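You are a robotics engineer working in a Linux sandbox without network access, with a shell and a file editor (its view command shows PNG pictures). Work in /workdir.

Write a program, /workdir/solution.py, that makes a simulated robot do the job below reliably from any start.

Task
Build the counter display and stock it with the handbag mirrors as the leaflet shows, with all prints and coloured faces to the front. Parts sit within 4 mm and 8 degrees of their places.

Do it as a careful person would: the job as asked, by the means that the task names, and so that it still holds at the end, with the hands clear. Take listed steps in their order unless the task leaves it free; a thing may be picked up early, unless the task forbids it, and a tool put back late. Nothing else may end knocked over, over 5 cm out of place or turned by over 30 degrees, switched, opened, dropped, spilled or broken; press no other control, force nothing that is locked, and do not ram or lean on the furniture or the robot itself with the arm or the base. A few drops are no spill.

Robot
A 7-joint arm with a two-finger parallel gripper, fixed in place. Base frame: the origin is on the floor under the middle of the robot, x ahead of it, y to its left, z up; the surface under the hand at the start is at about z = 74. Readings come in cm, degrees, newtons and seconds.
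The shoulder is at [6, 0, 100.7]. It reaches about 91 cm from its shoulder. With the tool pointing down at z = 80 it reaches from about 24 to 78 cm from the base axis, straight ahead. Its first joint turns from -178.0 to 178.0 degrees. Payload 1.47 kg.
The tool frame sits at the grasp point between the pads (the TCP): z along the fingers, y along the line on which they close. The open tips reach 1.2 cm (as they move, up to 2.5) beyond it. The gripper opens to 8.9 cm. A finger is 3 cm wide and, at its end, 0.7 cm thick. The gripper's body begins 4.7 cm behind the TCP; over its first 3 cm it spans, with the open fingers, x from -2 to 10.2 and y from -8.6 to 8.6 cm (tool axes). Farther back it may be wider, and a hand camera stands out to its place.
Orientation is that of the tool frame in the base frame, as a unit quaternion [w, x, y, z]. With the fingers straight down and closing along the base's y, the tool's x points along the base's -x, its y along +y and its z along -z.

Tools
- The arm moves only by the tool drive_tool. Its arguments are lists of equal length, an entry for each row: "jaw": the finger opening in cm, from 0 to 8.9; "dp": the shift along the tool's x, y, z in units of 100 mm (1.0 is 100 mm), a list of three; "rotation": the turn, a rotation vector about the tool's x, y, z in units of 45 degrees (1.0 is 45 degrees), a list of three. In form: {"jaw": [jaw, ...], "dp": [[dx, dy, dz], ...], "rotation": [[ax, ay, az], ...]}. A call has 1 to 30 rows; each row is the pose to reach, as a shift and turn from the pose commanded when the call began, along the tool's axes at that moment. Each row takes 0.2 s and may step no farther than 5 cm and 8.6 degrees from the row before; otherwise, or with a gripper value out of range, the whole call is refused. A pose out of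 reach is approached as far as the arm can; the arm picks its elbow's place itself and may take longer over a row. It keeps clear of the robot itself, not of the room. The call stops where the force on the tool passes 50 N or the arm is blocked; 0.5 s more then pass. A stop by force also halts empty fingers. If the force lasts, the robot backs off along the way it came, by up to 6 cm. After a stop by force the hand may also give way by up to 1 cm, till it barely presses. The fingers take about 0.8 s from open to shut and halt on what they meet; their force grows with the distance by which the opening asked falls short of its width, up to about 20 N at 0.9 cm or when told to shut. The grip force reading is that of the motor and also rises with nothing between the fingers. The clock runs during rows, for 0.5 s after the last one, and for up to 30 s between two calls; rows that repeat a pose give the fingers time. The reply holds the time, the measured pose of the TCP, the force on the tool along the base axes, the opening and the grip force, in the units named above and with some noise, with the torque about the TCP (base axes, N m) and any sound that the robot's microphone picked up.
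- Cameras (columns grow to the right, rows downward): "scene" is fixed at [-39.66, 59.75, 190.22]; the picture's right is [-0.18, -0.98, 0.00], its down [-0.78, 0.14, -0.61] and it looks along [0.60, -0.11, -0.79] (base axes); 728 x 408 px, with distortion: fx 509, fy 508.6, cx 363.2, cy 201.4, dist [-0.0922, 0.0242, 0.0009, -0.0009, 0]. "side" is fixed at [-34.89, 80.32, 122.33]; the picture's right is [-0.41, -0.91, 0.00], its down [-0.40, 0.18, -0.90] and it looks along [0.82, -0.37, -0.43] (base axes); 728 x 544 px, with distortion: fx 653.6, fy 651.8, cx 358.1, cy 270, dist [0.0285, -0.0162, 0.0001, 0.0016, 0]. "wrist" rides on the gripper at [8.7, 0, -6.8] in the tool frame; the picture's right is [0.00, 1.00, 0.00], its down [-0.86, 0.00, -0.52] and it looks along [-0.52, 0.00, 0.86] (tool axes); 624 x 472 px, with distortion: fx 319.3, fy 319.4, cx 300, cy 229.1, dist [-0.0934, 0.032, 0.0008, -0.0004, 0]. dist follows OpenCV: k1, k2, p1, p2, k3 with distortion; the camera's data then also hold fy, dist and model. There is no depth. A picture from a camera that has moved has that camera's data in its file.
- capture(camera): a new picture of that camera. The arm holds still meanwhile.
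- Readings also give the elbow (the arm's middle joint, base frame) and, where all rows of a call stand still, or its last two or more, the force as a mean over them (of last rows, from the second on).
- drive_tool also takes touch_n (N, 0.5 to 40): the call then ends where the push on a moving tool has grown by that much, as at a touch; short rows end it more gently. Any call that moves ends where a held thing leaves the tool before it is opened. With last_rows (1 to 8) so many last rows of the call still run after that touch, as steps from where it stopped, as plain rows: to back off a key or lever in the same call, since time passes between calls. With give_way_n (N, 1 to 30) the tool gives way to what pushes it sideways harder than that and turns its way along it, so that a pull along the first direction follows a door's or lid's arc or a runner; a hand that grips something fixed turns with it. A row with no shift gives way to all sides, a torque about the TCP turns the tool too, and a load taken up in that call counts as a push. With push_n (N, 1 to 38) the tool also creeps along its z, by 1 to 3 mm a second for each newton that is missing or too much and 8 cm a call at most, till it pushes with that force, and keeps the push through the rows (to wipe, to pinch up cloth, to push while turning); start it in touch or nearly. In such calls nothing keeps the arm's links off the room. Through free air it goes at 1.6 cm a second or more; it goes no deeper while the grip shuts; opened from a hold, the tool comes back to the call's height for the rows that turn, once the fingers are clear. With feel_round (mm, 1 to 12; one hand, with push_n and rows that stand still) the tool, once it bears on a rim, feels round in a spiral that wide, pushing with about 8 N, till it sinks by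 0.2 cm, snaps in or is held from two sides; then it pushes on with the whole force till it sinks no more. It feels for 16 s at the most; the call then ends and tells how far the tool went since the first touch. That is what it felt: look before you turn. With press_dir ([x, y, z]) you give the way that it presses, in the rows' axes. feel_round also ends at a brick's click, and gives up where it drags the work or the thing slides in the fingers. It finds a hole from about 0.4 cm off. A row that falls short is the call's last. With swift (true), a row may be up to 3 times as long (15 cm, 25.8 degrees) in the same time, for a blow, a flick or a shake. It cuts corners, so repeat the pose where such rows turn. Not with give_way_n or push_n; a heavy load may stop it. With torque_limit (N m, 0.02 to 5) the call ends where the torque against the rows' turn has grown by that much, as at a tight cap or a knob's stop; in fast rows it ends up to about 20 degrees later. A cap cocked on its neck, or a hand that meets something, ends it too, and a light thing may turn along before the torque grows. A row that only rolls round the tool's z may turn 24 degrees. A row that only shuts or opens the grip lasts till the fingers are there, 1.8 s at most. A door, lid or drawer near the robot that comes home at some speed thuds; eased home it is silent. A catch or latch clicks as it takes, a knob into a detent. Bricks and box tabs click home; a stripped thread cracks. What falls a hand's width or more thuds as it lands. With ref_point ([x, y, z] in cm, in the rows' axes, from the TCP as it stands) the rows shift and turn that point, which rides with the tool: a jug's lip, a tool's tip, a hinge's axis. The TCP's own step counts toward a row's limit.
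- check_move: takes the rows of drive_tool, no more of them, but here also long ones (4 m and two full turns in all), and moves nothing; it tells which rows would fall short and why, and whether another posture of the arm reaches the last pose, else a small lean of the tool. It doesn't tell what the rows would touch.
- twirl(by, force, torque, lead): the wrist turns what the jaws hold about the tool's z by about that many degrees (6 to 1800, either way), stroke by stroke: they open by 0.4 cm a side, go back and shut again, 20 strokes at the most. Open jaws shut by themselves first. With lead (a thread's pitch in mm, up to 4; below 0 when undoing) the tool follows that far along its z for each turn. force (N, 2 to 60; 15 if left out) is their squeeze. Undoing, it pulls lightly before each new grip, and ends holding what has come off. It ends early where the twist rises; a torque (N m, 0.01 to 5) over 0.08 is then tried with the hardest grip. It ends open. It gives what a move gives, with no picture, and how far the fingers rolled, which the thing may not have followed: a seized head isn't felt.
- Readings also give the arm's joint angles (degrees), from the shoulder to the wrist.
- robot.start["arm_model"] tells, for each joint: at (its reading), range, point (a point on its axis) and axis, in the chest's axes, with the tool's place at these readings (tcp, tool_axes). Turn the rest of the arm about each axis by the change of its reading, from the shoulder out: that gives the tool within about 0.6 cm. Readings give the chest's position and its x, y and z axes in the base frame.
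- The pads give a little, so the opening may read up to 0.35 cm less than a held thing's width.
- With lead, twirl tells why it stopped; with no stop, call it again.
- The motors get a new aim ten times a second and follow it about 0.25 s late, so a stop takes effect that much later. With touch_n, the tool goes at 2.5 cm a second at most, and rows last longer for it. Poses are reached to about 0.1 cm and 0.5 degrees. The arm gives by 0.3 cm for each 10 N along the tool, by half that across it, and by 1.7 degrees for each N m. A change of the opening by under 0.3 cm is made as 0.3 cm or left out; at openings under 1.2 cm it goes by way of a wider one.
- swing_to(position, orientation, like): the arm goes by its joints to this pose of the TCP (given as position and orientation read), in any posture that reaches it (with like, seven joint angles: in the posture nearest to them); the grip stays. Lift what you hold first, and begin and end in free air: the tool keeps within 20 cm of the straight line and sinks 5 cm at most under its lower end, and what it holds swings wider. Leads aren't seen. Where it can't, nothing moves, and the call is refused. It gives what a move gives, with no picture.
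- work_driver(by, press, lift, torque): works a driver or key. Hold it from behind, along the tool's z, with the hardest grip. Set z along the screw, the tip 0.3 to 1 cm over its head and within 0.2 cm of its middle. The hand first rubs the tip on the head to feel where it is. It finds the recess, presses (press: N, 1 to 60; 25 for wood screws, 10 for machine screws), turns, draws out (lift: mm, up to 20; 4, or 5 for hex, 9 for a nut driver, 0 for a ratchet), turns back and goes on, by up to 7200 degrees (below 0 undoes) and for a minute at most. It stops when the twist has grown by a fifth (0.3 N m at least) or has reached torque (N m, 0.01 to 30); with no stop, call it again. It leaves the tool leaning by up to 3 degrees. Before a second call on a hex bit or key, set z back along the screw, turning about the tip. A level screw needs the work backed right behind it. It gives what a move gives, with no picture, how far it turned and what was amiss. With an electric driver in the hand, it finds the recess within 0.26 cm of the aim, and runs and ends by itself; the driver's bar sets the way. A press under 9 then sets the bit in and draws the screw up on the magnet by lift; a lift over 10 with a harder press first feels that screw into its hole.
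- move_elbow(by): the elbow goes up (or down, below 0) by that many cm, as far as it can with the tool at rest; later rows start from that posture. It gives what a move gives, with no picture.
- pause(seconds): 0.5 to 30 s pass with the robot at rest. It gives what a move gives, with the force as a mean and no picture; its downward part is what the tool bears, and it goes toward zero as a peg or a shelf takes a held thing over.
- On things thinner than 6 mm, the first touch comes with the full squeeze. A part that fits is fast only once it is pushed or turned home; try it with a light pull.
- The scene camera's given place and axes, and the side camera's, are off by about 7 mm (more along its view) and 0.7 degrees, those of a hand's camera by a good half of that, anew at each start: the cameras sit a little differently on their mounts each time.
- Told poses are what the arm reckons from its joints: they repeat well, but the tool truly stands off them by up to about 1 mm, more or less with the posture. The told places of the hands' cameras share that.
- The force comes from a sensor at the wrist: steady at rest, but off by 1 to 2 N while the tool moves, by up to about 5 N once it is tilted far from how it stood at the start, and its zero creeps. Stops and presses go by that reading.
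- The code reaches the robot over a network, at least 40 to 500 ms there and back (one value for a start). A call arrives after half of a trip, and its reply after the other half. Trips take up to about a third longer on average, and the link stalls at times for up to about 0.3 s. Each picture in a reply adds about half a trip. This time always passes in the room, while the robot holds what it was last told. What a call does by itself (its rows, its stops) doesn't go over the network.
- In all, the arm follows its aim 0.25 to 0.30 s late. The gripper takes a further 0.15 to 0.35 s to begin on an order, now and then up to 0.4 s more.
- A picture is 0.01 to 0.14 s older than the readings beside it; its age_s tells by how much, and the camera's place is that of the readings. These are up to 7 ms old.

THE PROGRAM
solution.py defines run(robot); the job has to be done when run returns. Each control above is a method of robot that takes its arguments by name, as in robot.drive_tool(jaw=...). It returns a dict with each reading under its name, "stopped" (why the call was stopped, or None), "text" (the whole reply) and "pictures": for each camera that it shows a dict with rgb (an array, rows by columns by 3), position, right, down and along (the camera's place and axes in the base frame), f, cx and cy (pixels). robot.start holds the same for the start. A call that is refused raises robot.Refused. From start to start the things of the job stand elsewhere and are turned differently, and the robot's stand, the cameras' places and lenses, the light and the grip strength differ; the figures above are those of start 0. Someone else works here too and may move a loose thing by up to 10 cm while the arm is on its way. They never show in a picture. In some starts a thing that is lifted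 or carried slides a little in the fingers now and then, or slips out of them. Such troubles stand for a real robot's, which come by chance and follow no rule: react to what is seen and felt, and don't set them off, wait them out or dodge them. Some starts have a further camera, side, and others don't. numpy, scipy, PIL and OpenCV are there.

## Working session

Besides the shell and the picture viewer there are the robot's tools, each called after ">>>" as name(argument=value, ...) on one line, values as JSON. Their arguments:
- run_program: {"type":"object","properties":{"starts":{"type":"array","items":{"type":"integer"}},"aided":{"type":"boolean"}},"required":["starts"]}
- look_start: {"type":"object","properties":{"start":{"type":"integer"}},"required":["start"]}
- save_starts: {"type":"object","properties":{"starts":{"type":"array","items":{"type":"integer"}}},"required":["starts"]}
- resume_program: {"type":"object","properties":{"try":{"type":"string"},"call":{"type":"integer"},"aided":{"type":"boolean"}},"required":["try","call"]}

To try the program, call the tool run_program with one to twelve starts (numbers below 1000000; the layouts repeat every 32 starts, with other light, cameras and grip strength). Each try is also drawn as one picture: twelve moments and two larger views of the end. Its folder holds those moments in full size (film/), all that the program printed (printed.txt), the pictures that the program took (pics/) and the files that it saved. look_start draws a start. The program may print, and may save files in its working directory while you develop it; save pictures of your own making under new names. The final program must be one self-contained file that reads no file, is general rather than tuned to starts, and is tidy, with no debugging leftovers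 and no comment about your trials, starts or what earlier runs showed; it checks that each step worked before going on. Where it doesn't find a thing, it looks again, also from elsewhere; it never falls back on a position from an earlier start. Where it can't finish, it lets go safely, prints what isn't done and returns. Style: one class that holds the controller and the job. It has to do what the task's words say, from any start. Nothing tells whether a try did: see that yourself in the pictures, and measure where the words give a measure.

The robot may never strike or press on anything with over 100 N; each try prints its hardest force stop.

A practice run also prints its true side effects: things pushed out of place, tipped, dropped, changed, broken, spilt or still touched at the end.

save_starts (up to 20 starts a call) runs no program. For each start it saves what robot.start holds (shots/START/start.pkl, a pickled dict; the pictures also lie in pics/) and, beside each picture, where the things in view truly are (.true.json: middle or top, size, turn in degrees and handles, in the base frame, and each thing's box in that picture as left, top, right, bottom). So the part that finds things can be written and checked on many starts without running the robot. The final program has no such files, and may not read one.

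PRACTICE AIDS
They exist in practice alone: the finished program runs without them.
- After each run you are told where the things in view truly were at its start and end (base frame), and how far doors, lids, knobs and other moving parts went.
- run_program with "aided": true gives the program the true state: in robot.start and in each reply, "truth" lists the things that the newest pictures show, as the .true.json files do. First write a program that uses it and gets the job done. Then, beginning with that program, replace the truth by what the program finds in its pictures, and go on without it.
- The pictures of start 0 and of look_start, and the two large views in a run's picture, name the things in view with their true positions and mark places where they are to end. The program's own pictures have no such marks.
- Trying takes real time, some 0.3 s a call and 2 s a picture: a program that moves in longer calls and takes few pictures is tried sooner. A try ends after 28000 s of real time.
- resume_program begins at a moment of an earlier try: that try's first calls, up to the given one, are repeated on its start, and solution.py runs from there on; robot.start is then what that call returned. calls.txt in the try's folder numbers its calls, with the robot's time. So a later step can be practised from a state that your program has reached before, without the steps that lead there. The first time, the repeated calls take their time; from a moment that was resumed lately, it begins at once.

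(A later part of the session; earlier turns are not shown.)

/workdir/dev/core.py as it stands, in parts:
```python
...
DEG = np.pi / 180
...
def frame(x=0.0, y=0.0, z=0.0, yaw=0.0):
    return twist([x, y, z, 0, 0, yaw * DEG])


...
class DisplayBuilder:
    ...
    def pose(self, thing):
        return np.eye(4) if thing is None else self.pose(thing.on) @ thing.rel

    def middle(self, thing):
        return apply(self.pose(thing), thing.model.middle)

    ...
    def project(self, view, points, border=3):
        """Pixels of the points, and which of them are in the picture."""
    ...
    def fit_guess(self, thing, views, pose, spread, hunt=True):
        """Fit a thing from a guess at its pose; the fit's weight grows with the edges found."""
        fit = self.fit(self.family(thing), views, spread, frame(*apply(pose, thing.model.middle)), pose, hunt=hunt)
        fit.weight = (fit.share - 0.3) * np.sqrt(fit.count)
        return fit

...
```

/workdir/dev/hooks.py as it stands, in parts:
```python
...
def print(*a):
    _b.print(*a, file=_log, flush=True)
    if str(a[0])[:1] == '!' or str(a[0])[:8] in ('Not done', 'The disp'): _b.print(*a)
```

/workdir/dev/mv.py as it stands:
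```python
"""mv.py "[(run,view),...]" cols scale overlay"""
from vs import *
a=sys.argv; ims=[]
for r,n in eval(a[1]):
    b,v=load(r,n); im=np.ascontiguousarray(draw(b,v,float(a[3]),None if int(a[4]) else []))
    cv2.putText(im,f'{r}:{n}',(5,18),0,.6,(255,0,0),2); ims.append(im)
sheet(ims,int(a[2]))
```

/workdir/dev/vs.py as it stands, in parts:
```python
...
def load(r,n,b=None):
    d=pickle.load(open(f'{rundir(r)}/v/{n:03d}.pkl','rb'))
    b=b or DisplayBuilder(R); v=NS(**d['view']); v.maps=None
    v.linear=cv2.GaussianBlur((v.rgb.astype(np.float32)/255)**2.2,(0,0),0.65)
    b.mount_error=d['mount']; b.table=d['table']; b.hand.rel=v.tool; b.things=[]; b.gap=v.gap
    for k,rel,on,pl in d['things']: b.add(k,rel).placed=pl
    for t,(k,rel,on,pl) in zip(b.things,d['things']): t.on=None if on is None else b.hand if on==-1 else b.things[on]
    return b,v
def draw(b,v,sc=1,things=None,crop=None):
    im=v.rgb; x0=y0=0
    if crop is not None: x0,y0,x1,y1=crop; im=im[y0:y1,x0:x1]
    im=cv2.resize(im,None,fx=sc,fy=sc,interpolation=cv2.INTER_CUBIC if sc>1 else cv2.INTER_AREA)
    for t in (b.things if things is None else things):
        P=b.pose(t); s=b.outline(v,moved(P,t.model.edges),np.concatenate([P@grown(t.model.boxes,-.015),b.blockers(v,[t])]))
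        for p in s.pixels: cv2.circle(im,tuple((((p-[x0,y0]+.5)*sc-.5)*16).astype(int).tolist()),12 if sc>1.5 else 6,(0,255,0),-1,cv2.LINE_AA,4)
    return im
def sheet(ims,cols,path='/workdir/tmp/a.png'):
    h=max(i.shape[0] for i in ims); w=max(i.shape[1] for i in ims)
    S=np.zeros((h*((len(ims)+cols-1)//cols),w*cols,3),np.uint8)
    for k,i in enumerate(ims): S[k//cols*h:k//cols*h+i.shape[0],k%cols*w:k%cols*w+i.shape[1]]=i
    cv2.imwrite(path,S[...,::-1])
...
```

```bash
cd /workdir; awk '/== pink mirror of the middle/,/== yellow mirror of the middle/' runs/020_start0/log.txt | cut -c1-230 | sed -n 1,70p
```

```text
== pink mirror of the middle row t 1126.0
 plan pink -> pink mirror of the middle row cost 0.46 pinch [0.0, 0.25, 4.7] w 3.4 gcost 0 look [-0. -1. -0.] z [ 0.  0. -1.] worldz [-0. -0. -1.] -> [ 0.01  0.   -1.  ] open 4.8 0.1s
   fit mirror rack+4 v[157] share 0.59 n 613 d [-0.01, -0.05, -0.05, -0.07, 0.05, -0.08] sd [0.01, 0.01, 0.02, 0.11, 0.12, 0.05] 0.2s
   fit pink+0 v[157] share 0.36 n 112 d [-0.06, -0.01, -0.0, -0.02, -0.15, -0.1] sd [0.02, 0.03, 0.03, 0.33, 0.32, 0.4] 0.0s
     glide 0.5 {'touch_n': 6} err [-0.03, 0.01, -0.02, -0.03, -0.06, 0.24] F [-0.3  0.1 -0.2]
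   fit mirror rack+4 v[158] share 0.51 n 394 d [0.04, -0.05, 0.07, 0.15, 0.01, 0.07] sd [0.01, 0.01, 0.01, 0.09, 0.09, 0.06] 0.2s
   fit pink+0 v[158] share 0.36 n 100 d [0.06, -0.06, -0.01, 0.14, 0.01, -0.11] sd [0.02, 0.03, 0.02, 0.32, 0.28, 0.36] 0.0s
     shut 3.38 20.4 [-0.3   0.   -0.07]
     TRUTH v159 handbag mirror off(tool axes) [ 0.49 -0.05  0.11] dz -0.11 tilt 14 vs 0 yaw -0 gap 3.38
   fit pink*+0 v[159] share 0.33 n 98 d [-0.0, -0.02, 0.0, -0.08, -0.12, 0.11] sd [0.01, 0.01, 0.01, 0.27, 0.16, 0.31] 0.0s
   fit pink*+0 v[159] share 0.48 n 109 d [0.01, -0.0, 0.16, 1.65, -0.01, 1.05] sd [0.03, 0.02, 0.03, 0.33, 0.21, 0.37] 0.1s
   fit pink*+0 v[159] share 0.60 n 108 d [0.18, -0.12, 0.62, -0.19, -10.17, 0.2] sd [0.04, 0.01, 0.04, 0.33, 0.26, 0.34] 0.0s
  DROP pink swing
   reply t 1151.4  ['heard: thud']
Pink mirror of the middle row: the pink was dropped.
  search pink r 12 v[160, 161, 162, 163] share 0.58 n 501 [12.33, 56.96, 76.37, -42.6, 98.6, -104.65] 11.5s TRUE handbag mirror off [ 0.07 -0.01 -0.4 ] tilt 90 vs 88
  search pink r 3 v[164, 165, 166, 167] share 0.75 n 482 [12.25, 56.96, 76.32, 85.2, 35.25, 34.46] 11.0s TRUE handbag mirror off [ 0.14 -0.02 -0.2 ] tilt 90 vs 90
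  found? pink v[164, 165, 166, 167] share 0.76 n 482 [12.26, 56.96, 76.3, 85.07, 34.69, 34.69] TRUE handbag mirror off [ 0.14 -0.02 -0.2 ] tilt 90 vs 90
 plan pink -> slot 4 cost 17.28 pinch [0.0, 0.25, 4.1] w 3.4 gcost 5 look [-0.   -0.57  0.82] z [-0.   -0.82 -0.57] worldz [-0.4   0.41 -0.82] -> [ 0.55  0.61 -0.57] open 4.6 1.0s
   fit pink+0 v[168] share 0.69 n 120 d [0.05, -0.0, 0.02, 0.12, 0.05, -0.61] sd [0.03, 0.04, 0.03, 0.13, 0.13, 0.28] 0.1s
     glide 0.5 {'touch_n': 6} err [-0.02, -0.03, -0.04, -0.15, 0.14, 0.1] F [-1.2 -0.1 -0.5]
   fit pink+0 v[169] share 0.66 n 94 d [0.01, 0.02, 0.02, 0.09, -0.0, 0.07] sd [0.03, 0.03, 0.01, 0.12, 0.11, 0.64] 0.1s
     shut 0.0 16.3 [-1.19 -0.18 -0.18]
Pink mirror of the middle row: the pink was missed by the fingers.
  search pink r 12 v[170, 171, 172, 173] share 0.61 n 480 [13.89, 58.34, 77.01, 99.32, 29.95, 22.89] 10.2s TRUE handbag mirror off [ 0.13 -0.08 -0.25] tilt 90 vs 103
  search pink r 3 v[174, 175, 176, 177] share 0.76 n 479 [13.89, 58.35, 76.33, 87.81, 26.3, 25.42] 8.6s TRUE handbag mirror off [ 0.08 -0.03 -0.19] tilt 90 vs 91
  found? pink v[174, 175, 176, 177] share 0.77 n 480 [13.89, 58.35, 76.31, 87.26, 25.98, 25.97] TRUE handbag mirror off [ 0.07 -0.03 -0.21] tilt 90 vs 90
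 plan pink -> slot 5 cost 17.92 pinch [0.0, 0.25, 4.6] w 3.4 gcost 5 look [-0.   -0.34  0.94] z [-0.   -0.94 -0.34] worldz [-0.19  0.29 -0.94] -> [ 0.63  0.7  -0.34] open 4.6 0.6s
   fit pink+0 v[178] share 0.62 n 119 d [0.02, -0.03, 0.01, 0.08, 0.03, -0.34] sd [0.02, 0.03, 0.03, 0.14, 0.14, 0.3] 0.3s
     glide 0.5 {'touch_n': 6} err [0.01, -0.03, -0.01, 0.14, -0.07, -0.04] F [-0.6 -0.1 -0.6]
   fit pink+0 v[179] share 0.68 n 93 d [0.05, -0.07, 0.07, 0.08, 0.08, 0.02] sd [0.02, 0.03, 0.02, 0.12, 0.13, 0.57] 0.3s
     shut 0.0 16.6 [-0.7  -0.15 -0.26]
Pink mirror of the middle row: the pink was missed by the fingers.
  search pink r 12 v[180, 181, 182, 183] share 0.75 n 481 [15.02, 58.55, 76.46, 91.84, 28.23, 25.45] 11.5s TRUE handbag mirror off [ 0.11 -0.07 -0.1 ] tilt 90 vs 95
  search pink r 3 v[184, 185, 186, 187] share 0.74 n 479 [15.01, 58.54, 76.4, 89.27, 27.88, 25.86] 9.2s TRUE handbag mirror off [ 0.11 -0.06 -0.17] tilt 90 vs 92
  found? pink v[184, 185, 186, 187] share 0.77 n 480 [15.0, 58.53, 76.32, 87.07, 26.87, 26.86] TRUE handbag mirror off [ 0.11 -0.05 -0.22] tilt 90 vs 90
 plan pink -> slot 5 cost 19.92 pinch [0.0, 0.25, 4.6] w 3.4 gcost 5 look [-0.   -0.34  0.94] z [-0.   -0.94 -0.34] worldz [-0.19  0.28 -0.94] -> [ 0.63  0.7  -0.34] open 4.6 1.1s
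   fit pink+0 v[188] share 0.68 n 119 d [0.04, -0.06, 0.02, 0.09, 0.0, -0.44] sd [0.02, 0.03, 0.03, 0.14, 0.14, 0.27] 0.2s
     glide 0.5 {'touch_n': 6} err [0.06, 0.01, -0.02, -0.24, -0.09, -0.06] F [-0.8 -0.2 -0.5]
   fit pink+0 v[189] share 0.70 n 92 d [0.0, -0.04, 0.04, 0.04, 0.02, 0.49] sd [0.02, 0.03, 0.02, 0.12, 0.13, 0.53] 0.1s
     shut 0.0 14.3 [-0.84 -0.11 -0.44]
Pink mirror of the middle row: the pink was missed by the fingers.
  search pink r 12 v[190, 191, 192, 193] share 0.78 n 481 [15.1, 58.64, 76.27, 87.59, 25.5, 25.23] 10.7s TRUE handbag mirror off [ 0.09 -0.   -0.16] tilt 90 vs 90
  search pink r 3 v[194, 195, 196, 197] share 0.77 n 480 [15.15, 58.66, 76.35, 87.86, 24.27, 23.87] 13.3s TRUE handbag mirror off [ 0.12  0.02 -0.24] tilt 90 vs 90
  found? pink v[194, 195, 196, 197] share 0.77 n 480 [15.17, 58.67, 76.34, 87.71, 23.76, 23.75] TRUE handbag mirror off [ 0.12  0.02 -0.24] tilt 90 vs 90
 plan pink -> pink mirror of the middle row cost 0.83 pinch [0.0, 0.25, 4.7] w 3.4 gcost 0.3 look [-0. -1. -0.] z [ 0.  0. -1.] worldz [-0.  0. -1.] -> [ 0.01  0.   -1.  ] open 4.8 0.3s
   fit mirror rack+3 v[198] share 0.66 n 536 d [-0.03, 0.08, -0.05, -0.04, 0.07, 0.03] sd [0.01, 0.01, 0.02, 0.11, 0.11, 0.05] 0.2s
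   fit pink+0 v[198] share 0.28 n 112 d [-0.04, 0.0, -0.0, 0.02, -0.06, 0.27] sd [0.02, 0.03, 0.03, 0.36, 0.35, 0.4] 0.0s
Pink mirror of the middle row: the pink is not in its place.
  search pink r 12 v[199, 200, 201, 202] share 0.60 n 391 [22.03, 52.16, 74.72, 0.42, -0.2, -41.94] 19.1s TRUE handbag mirror off [-5.21  3.96 -1.62] tilt 90 vs 0
  search pink r 3 v[203, 204, 205, 206] share 0.56 n 352 [21.64, 51.94, 74.47, 0.28, -0.58, -42.24] 12.9s TRUE handbag mirror off [-4.81  4.16 -1.37] tilt 90 vs 1
  found? pink v[203, 204, 205, 206] share 0.58 n 407 [21.98, 52.29, 74.66, 3.02, -5.32, 137.97] TRUE handbag mirror off [-5.21  4.05 -1.55] tilt 90 vs 5
  search pink r 22 v[207, 208, 209, 210] share 0.66 n 406 [21.93, 52.29, 74.65, 2.64, -5.4, 138.03] 18.3s TRUE handbag mirror off [-5.15  4.06 -1.54] tilt 90 vs 5
  search pink r 3 v[211, 212, 213, 214] share 0.64 n 395 [22.77, 52.89, 74.81, 18.53, -7.09, -41.9] 10.2s TRUE handbag mirror off [-5.3   3.95 -1.54] tilt 90 vs 19
  found? pink v[211, 212, 213, 214] share 0.65 n 402 [22.67, 52.7, 74.81, 14.93, -6.72, -42.13] TRUE handbag mirror off [-5.28  3.98 -1.6 ] tilt 90 vs 16
 plan pink -> pink mirror of the middle row cost 1.59 pinch [0.0, 0.25, 4.7] w 3.4 gcost 0.3 look [-0.   -0.98 -0.17] z [ 0.    0.17 -0.98] worldz [ 0.31  0.31 -0.9 ] -> [-0.15 -0.07 -0.99] open 4.8 0.1s
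   fit pink+0 v[215] share 0.68 n 108 d [0.01, 0.02, 0.03, 0.05, 0.02, -0.23] sd [0.03, 0.04, 0.03, 0.14, 0.14, 0.49] 0.2s
     glide 0.5 {'touch_n': 6} err [-0.02, 0.0, -0.05, -0.3, -0.17, -0.05] F [ 0.3  0.1 -0.3]
   fit pink+0 v[216] share 0.65 n 102 d [0.03, 0.02, 0.02, 0.07, 0.02, -0.53] sd [0.02, 0.02, 0.01, 0.14, 0.14, 0.58] 0.1s
     shut 3.35 20.3 [ 0.35  0.34 -0.23]
     TRUTH v217 handbag mirror off(tool axes) [2.54 6.71 3.47] dz -4.35 tilt 90 vs 16 yaw 73 gap 3.35
   fit pink*+0 v[217] share 0.63 n 102 d [0.01, 0.03, 0.01, 1.54, 2.37, 0.2] sd [0.03, 0.01, 0.03, 0.33, 0.36, 0.36] 0.1s
   fit pink*+0 v[217] share 0.63 n 102 d [-0.0, 0.0, 0.0, 0.09, -0.01, 0.05] sd [0.01, 0.01, 0.01, 0.25, 0.14, 0.28] 0.0s
   fit pink*+0 v[217] share 0.66 n 103 d [0.04, 0.03, -0.65, 0.31, -0.06, 0.5] sd [0.04, 0.01, 0.02, 0.28, 0.35, 0.39] 0.0s
   fit pink*+0 v[217] share 0.64 n 102 d [0.03, 0.02, -0.05, 0.31, -0.04, 0.24] sd [0.04, 0.01, 0.04, 0.3, 0.4, 0.33] 0.0s
     TRUTH v218 handbag mirror off(tool axes) [-3.38 -0.31  4.12] dz -3.33 tilt 0 vs 0 yaw 0 gap 3.2
   fit base+13 v[218] share 0.79 n 1194 d [-0.02, 0.0, 0.0, 0.01, 0.04, 0.03] sd [0.01, 0.01, 0.01, 0.07, 0.09, 0.05] 0.3s
   fit step+1 v[218] share 0.83 n 329 d [-0.0, 0.03, -0.0, 0.3, -0.02, -0.1] sd [0.01, 0.01, 0.01, 0.19, 0.11, 0.08] 0.1s
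   fit pink*+0 v[218] share 0.46 n 97 d [0.01, -0.02, 0.01, 0.03, -0.0, 0.04] sd [0.01, 0.01, 0.01, 0.28, 0.17, 0.37] 0.0s
   fit pink*+0 v[218] share 0.69 n 101 d [0.03, 0.05, -0.23, -0.32, 0.35, -1.22] sd [0.04, 0.01, 0.03, 0.33, 0.34, 0.4] 0.1s
```

```bash
cd /workdir; awk '/== yellow mirror of the top/,/== blue mirror of the top/' runs/020_start2/log.txt | grep -v "^   fit" | cut -c1-230 | sed -n 1,44p; echo; awk '/== pink mirror of the top/,/== yellow mirror of the top/' runs/020_start4/log.txt | grep -v "^   fit" | cut -c1-230 | sed -n 1,28p
```

```text
== yellow mirror of the top row t 1270.5
 plan yellow -> yellow mirror of the top row cost 0.61 pinch [0.0, 0.25, 4.7] w 3.4 gcost 0 look [-0. -1. -0.] z [ 0.  0. -1.] worldz [-0. -0. -1.] -> [ 0.   -0.01 -1.  ] open 4.8 0.3s
     glide 0.5 {'touch_n': 6} err [0.01, 0.01, 0.02, 0.1, -0.02, 0.24] F [ 0.1 -0.1 -0.3]
     shut 3.46 24.8 [ 0.11 -0.05 -0.37]
     TRUTH v178 handbag mirror off(tool axes) [-0.06  0.04  0.03] dz -0.03 tilt 0 vs 0 yaw -1 gap 3.46
  DROP yellow swing
   reply t 1293.4  ['heard: thud']
Yellow mirror of the top row: the yellow was dropped.
  search yellow r 12 v[179, 180, 181, 182] share 0.49 n 541 [11.66, 47.47, 75.93, -0.72, 0.47, -82.65] 13.4s TRUE handbag mirror off [ 0.1   0.02 -0.33] tilt 0 vs 1
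  search yellow r 3 v[183, 184, 185, 186] share 0.43 n 503 [12.23, 47.18, 75.81, 0.46, -10.31, -103.92] 9.5s TRUE handbag mirror off [-0.13 -0.03 -0.18] tilt 0 vs 9
  found? yellow v[183, 184, 185, 186] share 0.61 n 512 [11.83, 47.5, 75.62, -0.0, 0.0, -96.32] TRUE handbag mirror off [-0.03  0.   -0.02] tilt 0 vs 0
  search yellow r 22 v[187, 188, 189, 190] share 0.68 n 451 [11.84, 47.54, 75.53, -0.06, 0.03, -96.2] 13.4s TRUE handbag mirror off [-0.04 -0.04  0.07] tilt 0 vs 0
  search yellow r 3 v[191, 192, 193, 194] share 0.60 n 476 [11.86, 47.47, 75.58, -0.07, -0.4, -96.44] 8.6s TRUE handbag mirror off [-0.05  0.01  0.02] tilt 0 vs 0
  found? yellow v[191, 192, 193, 194] share 0.67 n 371 [11.86, 47.42, 78.98, -133.32, -119.61, 0.5] TRUE handbag mirror off [-0.02  0.05  2.62] tilt 0 vs 179
 plan yellow -> yellow mirror of the top row cost 0.94 pinch [0.0, 0.25, 4.7] w 3.4 gcost 0.3 look [-0. -1. -0.] z [ 0.  0. -1.] worldz [-0. -0. -1.] -> [ 0.   -0.01 -1.  ] open 4.8 1.0s
     glide 0.5 {'touch_n': 6} err [-0.01, -0.01, 0.03, 0.01, -0.15, 0.11] F [ 0.  -0.3 -0.4]
     shut 3.38 24.6 [ 0.05 -0.3  -0.21]
  DROP yellow lift
Yellow mirror of the top row: the yellow was dropped.
  search yellow r 12 v[197, 198, 199, 200] share 0.60 n 444 [18.05, 37.67, 74.55, 1.04, -0.1, -39.01] 14.1s TRUE handbag mirror off [-5.93  4.78  0.05] tilt 0 vs 1
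  search yellow r 3 v[201, 202, 203, 204] share 0.57 n 433 [17.93, 37.74, 74.71, 0.53, 0.02, -39.23] 15.9s TRUE handbag mirror off [-5.83  4.69 -0.11] tilt 0 vs 1
  found? yellow v[201, 202, 203, 204] share 0.60 n 432 [17.94, 37.8, 74.75, 1.56, 0.38, -39.06] TRUE handbag mirror off [-5.83  4.68 -0.15] tilt 0 vs 2
  search yellow r 22 v[205, 206, 207, 208] share 0.62 n 449 [18.04, 37.82, 74.61, 1.91, 0.35, -38.66] 17.8s TRUE handbag mirror off [-5.93  4.68 -0.01] tilt 0 vs 2
  search yellow r 3 v[209, 210, 211, 212] share 0.60 n 431 [17.94, 37.83, 74.72, 2.02, 0.24, -38.74] 15.2s TRUE handbag mirror off [-5.82  4.67 -0.12] tilt 0 vs 2
  found? yellow v[209, 210, 211, 212] share 0.67 n 301 [18.05, 37.63, 78.25, -58.45, -164.25, -2.74] TRUE handbag mirror off [-5.71  4.58  2.34] tilt 0 vs 174
 plan yellow -> spot 0 cost 30.59 pinch [0.0, 0.0, 1.6] w 5.7 gcost 4 look [0.   0.82 0.57] z [-0.   -0.57  0.82] worldz [-0.43 -0.39 -0.81] -> [-0.   -0.82 -0.57] open 7.0 1.3s
   reply t 1566.0 stopped in row 10: the force on the tool changed by as much as was ask []
     glide 0.5 {'touch_n': 6} err [0.43, 0.45, 0.92, -0.04, -0.22, 0.11] F [ 0.2 -0.2  0.8]
Yellow mirror of the top row: the fingers met something beside the yellow.
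 plan yellow -> spot 0 cost 32.24 pinch [0.0, 0.0, 1.6] w 5.7 gcost 4 look [0.   0.82 0.57] z [-0.   -0.57  0.82] worldz [-0.43 -0.4  -0.81] -> [-0.   -0.82 -0.57] open 7.0 1.5s
   reply t 1577.8 stopped in row 11: the force on the tool changed by as much as was ask []
     glide 0.5 {'touch_n': 6} err [0.43, 0.44, 0.95, 0.07, -0.21, -0.14] F [-0.3 -0.2  1.1]
Yellow mirror of the top row: the fingers met something beside the yellow.
 plan yellow -> spot 1 cost 34.19 pinch [0.0, 0.0, 1.6] w 5.7 gcost 4 look [0.   0.82 0.57] z [-0.   -0.57  0.82] worldz [-0.43 -0.4  -0.81] -> [-0.   -0.82 -0.57] open 7.0 2.5s
   reply t 1589.8 stopped in row 11: the force on the tool changed by as much as was ask []
     glide 0.5 {'touch_n': 6} err [0.44, 0.48, 0.96, -0.07, -0.32, 0.38] F [ 0.2 -0.3  1.4]
Yellow mirror of the top row: the fingers met something beside the yellow.
 plan yellow -> yellow mirror of the top row cost 6.44 pinch [0.0, 0.25, 4.6] w 3.4 gcost 5 look [-0.   -0.94 -0.34] z [ 0.    0.34 -0.94] worldz [ 0.22  0.26 -0.94] -> [-0.27  0.2  -0.94] open 4.6 0.8s
     glide 0.5 {'touch_n': 6} err [-0.04, -0.03, 0.03, 0.08, 0.05, 0.04] F [-0.2  0.1 -0.3]
     shut 3.17 24.8 [-0.17  0.18 -0.41]
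     TRUTH v221 handbag mirror off(tool axes) [ 0.04 -0.01  0.02] dz -0.03 tilt 0 vs 0 yaw 0 gap 3.17
     TRUTH v222 handbag mirror off(tool axes) [-0.03  0.02  0.03] dz -0.02 tilt 1 vs 0 yaw -1 gap 3.17
     glide 0.5 {'touch_n': 8} err [-0.0, 0.02, -0.0, -0.28, -0.04, 0.15] F [-0.3 -0.6 -0.3]
     TRUTH v223 handbag mirror off(tool axes) [-0.02  0.02  0.02] dz -0.01 tilt 1 vs 0 yaw 0 gap 3.17

== pink mirror of the top row t 733.0
 plan pink -> pink mirror of the top row cost 0.81 pinch [0.0, 0.25, 4.7] w 3.4 gcost 0 look [-0. -1. -0.] z [ 0.  0. -1.] worldz [-0.  0. -1.] -> [-0. -0. -1.] open 4.8 0.7s
     glide 0.5 {'touch_n': 6} err [-0.01, 0.03, 0.05, 0.15, -0.04, -0.09] F [ 0.  -0.2  0.3]
     shut 3.43 27.5 [ 0.21 -0.14  0.5 ]
     TRUTH v90 handbag mirror off(tool axes) [0.03 0.03 0.1 ] dz -0.10 tilt 0 vs 0 yaw 0 gap 3.43
  DROP pink swing
   reply t 768.4  ['heard: thud']
Pink mirror of the top row: the pink was dropped.
  search pink r 12 v[91, 92, 93, 94] share 0.38 n 367 [13.68, 51.17, 74.63, -0.56, 0.1, -43.07] 9.8s TRUE handbag mirror off [-3.39 -3.3  -0.03] tilt 0 vs 1
  search pink r 3 v[95, 96, 97, 98] share 0.30 n 371 [13.32, 51.24, 74.76, -0.18, 0.13, -42.62] 7.5s TRUE handbag mirror off [-3.03 -3.34 -0.16] tilt 0 vs 0
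  found? pink v[95, 96, 97, 98] share 0.60 n 215 [13.36, 51.05, 77.55, 166.22, -65.23, -1.26] TRUE handbag mirror off [-3.   -3.1   3.04] tilt 0 vs 178
  search pink r 22 v[99, 100, 101, 102] share 0.54 n 239 [13.5, 51.09, 77.79, 165.85, -65.41, -1.33] 14.2s TRUE handbag mirror off [-3.13 -3.12  2.8 ] tilt 0 vs 178
  search pink r 3 v[103, 104, 105, 106] share 0.54 n 209 [13.34, 51.0, 77.37, 166.83, -64.93, -1.23] 15.4s TRUE handbag mirror off [-2.98 -3.07  3.23] tilt 0 vs 179
  found? pink v[103, 104, 105, 106] share 0.60 n 200 [13.34, 51.22, 77.03, 159.62, -63.21, -3.95] TRUE handbag mirror off [-2.75 -2.97  3.54] tilt 0 vs 171
  search pink r 78 v[107, 108, 109, 110, 111, 112] share 0.46 n 198 [33.7, 61.1, 76.28, 84.23, -1.74, -35.96] 17.6s TRUE handbag mirror off [-13.83 -12.57   0.93] tilt 0 vs 83
  search pink r 3 v[113, 114, 115, 116] share 0.00 n 0 [42.85, 37.33, 84.87, -0.3, 0.09, -49.14] 7.6s TRUE sign post off [ 1.64  3.85 -3.47] tilt 0 vs 0
  found? pink v[113, 114, 115, 116] share 0.00 n 0 [42.85, 37.33, 84.87, -0.3, 0.09, -49.14] TRUE sign post off [ 1.64  3.85 -3.47] tilt 0 vs 0
 plan pink -> spot 0 cost 30.48 pinch [0.0, 0.0, 1.6] w 5.7 gcost 4 look [ 0.   -0.57 -0.82] z [ 0.   -0.82  0.57] worldz [ 0.5   0.52 -0.69] -> [-0.57  0.   -0.82] open 7.0 1.7s
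   reply t 1002.0 stopped in row 6: the force on the tool changed by as much as was aske []
     glide 0.5 {'touch_n': 6} err [-1.47, -1.68, 2.16, -0.19, -0.13, 0.25] F [ 0.5 -0.6  1.1]
Pink mirror of the top row: the fingers met something beside the pink.
 plan pink -> spot 0 cost 30.67 pinch [0.0, 0.0, 1.6] w 5.7 gcost 4 look [0.   0.57 0.82] z [-0.   -0.82  0.57] worldz [ 0.5   0.52 -0.69] -> [-0.   -0.57 -0.82] open 7.0 2.6s
   reply t 1023.7 stopped in row 7: the force on the tool changed by as much as was aske []
     glide 0.5 {'touch_n': 6} err [-1.45, -1.48, 2.15, -0.19, 0.2, -0.09] F [ 0.9 -1.9  4.2]
Pink mirror of the top row: the fingers met something beside the pink.
 plan pink -> spot 0 cost 30.55 pinch [0.0, 0.0, 1.6] w 5.7 gcost 4 look [0.   0.71 0.71] z [-0.   -0.71  0.71] worldz [ 0.41  0.43 -0.81] -> [-0.   -0.71 -0.71] open 7.0 1.3s
   reply t 1037.6 stopped in row 8: the force on the tool changed by as much as was aske []
     glide 0.5 {'touch_n': 6} err [-0.88, -0.88, 2.09, 0.01, -0.11, -0.03] F [ 1.2 -1.6  4.8]
```

```bash
cd /workdir/dev; python3 mv.py "[('20_0',165),('20_0',169),('20_2',210),('20_2',213),('20_4',104),('20_4',87)]" 3 0.75 1
```

```text
(no output)
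```

View /workdir/tmp/a.png

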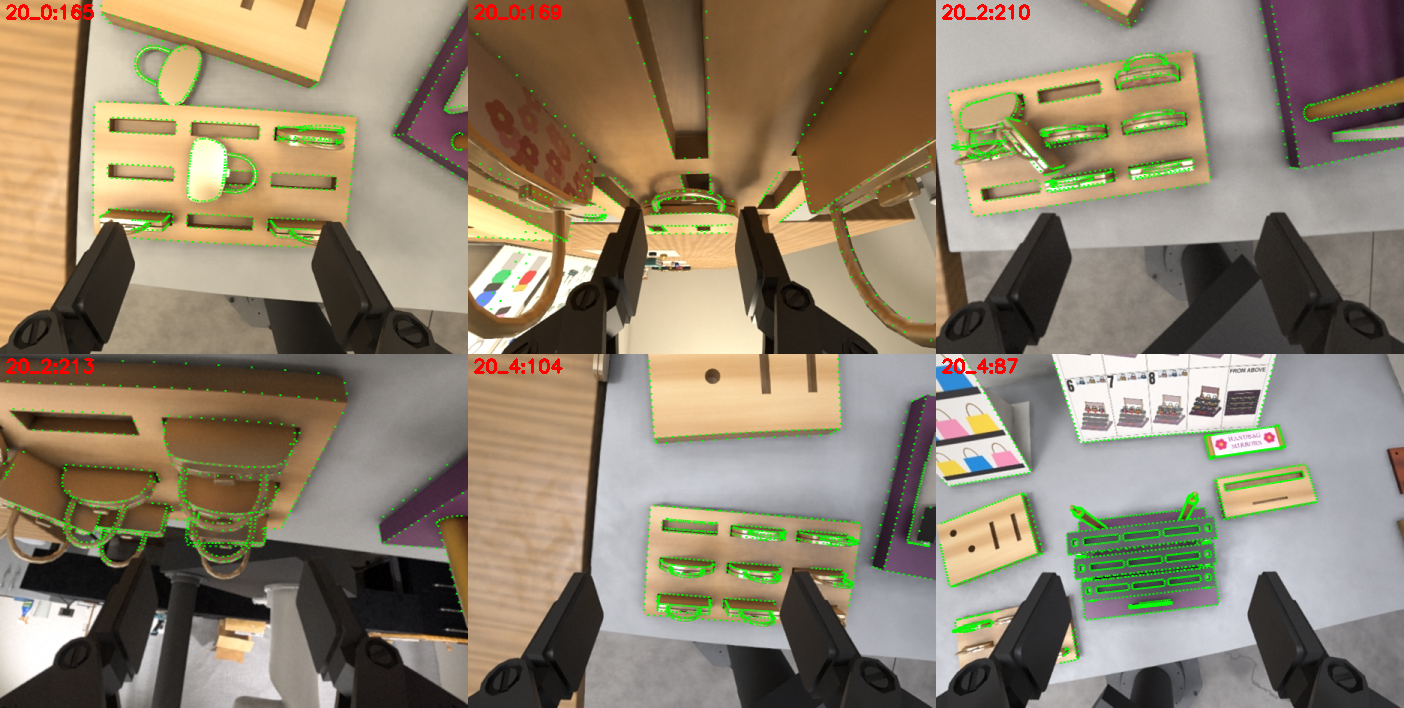

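```bash
cd /workdir/dev; cat t_p1.py; python3 mv.py "[('20_7',41),('20_7',43),('20_4',251),('20_4',263),('20_4',100),('20_8',210)]" 3 0.75 1; grep -h "found? \(side\|blue\|pink\)" ../runs/020_start7/log.txt | cut -c1-200 | tail -2;  grep -h "found? \(blue\|pink\)" ../runs/020_start4/log.txt | cut -c1-200 | tail -2; awk '/== yellow mirror of the bottom/,/== blue mirror of the bott/' ../runs/020_start8/log.txt | grep -v "^   fit" | cut -c1-200 | sed -n 1,14p
```

```text
from vs import *
import time
b,v=load('19_37',68); b.base=b.things[0]
b.area=np.array([t.rel[:2,3] for t in b.things if t.on is None and t.kind not in('post',)])
b.list_seats()
for s in b.seats[:5]:
    s.part=min(b.of_kind(s.kind),key=lambda t:np.linalg.norm(b.pose(t)[:3,3]-b.seat_pose(s)[:3,3]))
for t in b.of_kind('post'): print(t.on, t.rel.round(2)); t.loose=True
seat=b.seats[5]
goals=[b.station(seat,turn('z',a)) for a in SYMMETRY['post']]
print(len(GRIPS['post']))
for part in b.of_kind('post'):
    part.rel=part.rel@turn('z',heading(part.rel[2,:2])+90)
    st=b.stances(part)[0]; ob=b.obstacles([part])
    for g in GRIPS['post']:
        T=st.pose@g.tool
        if T[2,2]<0.1:
            low=corners(T@hand_boxes(g.width))[...,2].min()-b.table
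            if low+st.give>0:
                c=b.station_cost(part,st,g,ob); cg=min(b.station_cost(part,s,g,ob) for s in goals) if c<99 else -1
                print(g.cost,(g.tool@g.pinch)[:3,3].round(1),'z',g.tool[:3,2].round(2),'x',g.tool[:3,0].round(2),'low %.2f'%low,'c %.1f'%c,'goal %.1f'%cg)
    print(b.plan_move(part,goals))
  found? side v[30, 31, 32, 33] share 0.62 n 690 [61.4, -19.13, 82.59, -87.12, 77.7, -54.62] TRUE stepped side off [-0.01  0.   -0.  ] tilt 110 vs 110
  found? side v[40, 41, 42, 43] share 0.59 n 697 [61.45, -19.12, 82.68, -87.32, 77.9, -54.33] TRUE stepped side off [-0.04 -0.01 -0.07] tilt 110 vs 110
  found? blue v[250, 251, 252, 253] share 0.72 n 431 [27.83, 34.52, 76.46, -90.29, -93.39, 98.67] TRUE stepped side off [11.24  5.03  4.36] tilt 0 vs 104
  found? pink v[262, 263, 264, 265] share 0.68 n 359 [23.8, 51.84, 74.74, 79.87, 52.44, 52.73] TRUE handbag mirror off [ 0.13  0.01 -0.18] tilt 90 vs 91
== yellow mirror of the bottom row t 1511.5
 plan yellow -> yellow mirror of the bottom row cost 0.47 pinch [0.0, 0.25, 4.7] w 3.4 gcost 0 look [-0. -1. -0.] z [ 0.  0. -1.] worldz [-0.  0. -1.] -> [-0.01  0.01 -1.  ] open 4.8 0.1s
     glide 0.5 {'touch_n': 6} err [0.03, 0.01, -0.03, 0.1, 0.1, 0.13] F [-0.1  0.   1.1]
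     shut 3.49 27.6 [ 0.05 -0.04  1.08]
     TRUTH v200 handbag mirror off(tool axes) [-4.39 15.04  2.74] dz -2.66 tilt 0 vs 1 yaw 0 gap 3.49
  DROP yellow swing
   reply t 1542.3  ['heard: thud, thud']
Yellow mirror of the bottom row: the yellow was dropped.
  search yellow r 12 v[201, 202, 203, 204] share 0.31 n 449 [11.11, 38.7, 74.55, -0.26, 0.31, -44.83] 17.6s TRUE handbag mirror off [-7.83 13.49  0.05] tilt 0 vs 0
  search yellow r 22 v[205, 206, 207, 208] share 0.35 n 456 [11.17, 38.6, 74.42, -0.37, 0.39, -45.68] 18.9s TRUE handbag mirror off [-7.89 13.59  0.18] tilt 0 vs 1
  search yellow r 3 v[209, 210, 211, 212] share 0.00 n 0 [33.39, 28.92, 78.78, 0.66, 0.39, 21.66] 13.9s TRUE handbag mirror off [-1.42  3.91  2.92] tilt 0 vs 1
  found? yellow v[209, 210, 211, 212] share 0.00 n 0 [33.39, 28.92, 78.78, -0.55, 0.92, -158.34] TRUE handbag mirror off [-1.42  3.91  2.92] tilt 0 vs 1
  search yellow r 78 v[213, 214, 215, 216, 217, 218] share 0.44 n 422 [75.2, -19.17, 74.77, -87.63, 9.81, -54.61] 20.3s TRUE price ticket off [-36.03  44.59   1.72] tilt 0 vs 84
  search yellow r 3 v[219, 220, 221] share 0.32 n 417 [75.32, -19.27, 74.76, -87.76, 9.62, -54.21] 6.5s TRUE price ticket off [-36.13  44.68   1.73] tilt 0 vs 84
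```

View /workdir/tmp/a.png

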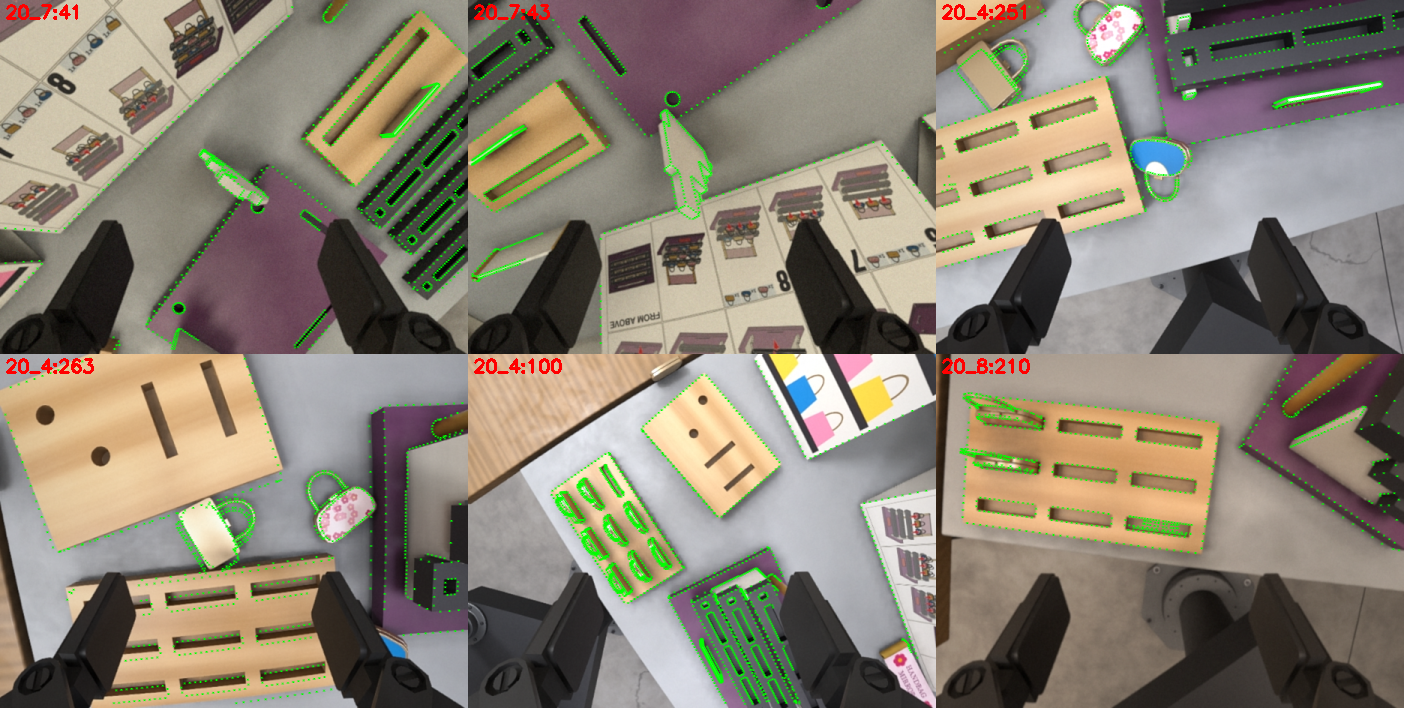

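```bash
cd /workdir/dev; cat > t_s1.py <<'E'
from vs import *
b,v=load('20_0',168); 
part=[t for t in b.things if t.kind=='pink' and t.on is None][0]
V=[load('20_0',n)[1] for n in range(164,169)]
P=part.rel.copy(); ims=[]
for dz in (0,-0.1,-0.2,-0.3):
    f=b.fit_guess(part,V[:4],frame(z=dz)@P,(0.15,0.15,0.01,0.1,0.1,2)); print(dz,f.share,f.count,f.pose[:3,3].round(2),np.arccos(f.pose[2,2])/DEG, f.pose[2,:3].round(2))
    if dz==-0.2: part.rel=f.pose
print([ (t.kind,t.rel[2,3].round(2)) for t in b.things if t.on is None], b.table)
for v in V:
    px=b.project(v,b.middle(part)[None])[0][0].astype(int); r=75
    c=(max(0,px[0]-r),max(0,px[1]-r),px[0]+r,px[1]+r)
    ims.append(draw(b,v,3,[part],c))
sheet(ims,3)
E
python3 t_s1.py
```

```text
0 0.7658426578880446 482 [12.26 56.96 76.3 ] 90.0036956026679 [ 0.  1. -0.]
-0.1 0.6728407621953771 482 [12.28 56.97 76.21] 90.01519562134933 [ 0.  1. -0.]
-0.2 0.5520013769331774 408 [12.29 56.98 76.11] 90.0087397462811 [-0.  1. -0.]
-0.3 0.5143913998727113 408 [12.25 56.99 76.  ] 89.99858476201217 [0. 1. 0.]
[('base', np.float64(74.21)), ('leaflet', np.float64(74.49)), ('plan', np.float64(74.45)), ('parts rack', np.float64(74.14)), ('mirror rack', np.float64(74.14)), ('pink', np.float64(76.11)), ('blue', np.float64(74.71)), ('sign rack', np.float64(74.13))] 74.11787032397677
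```

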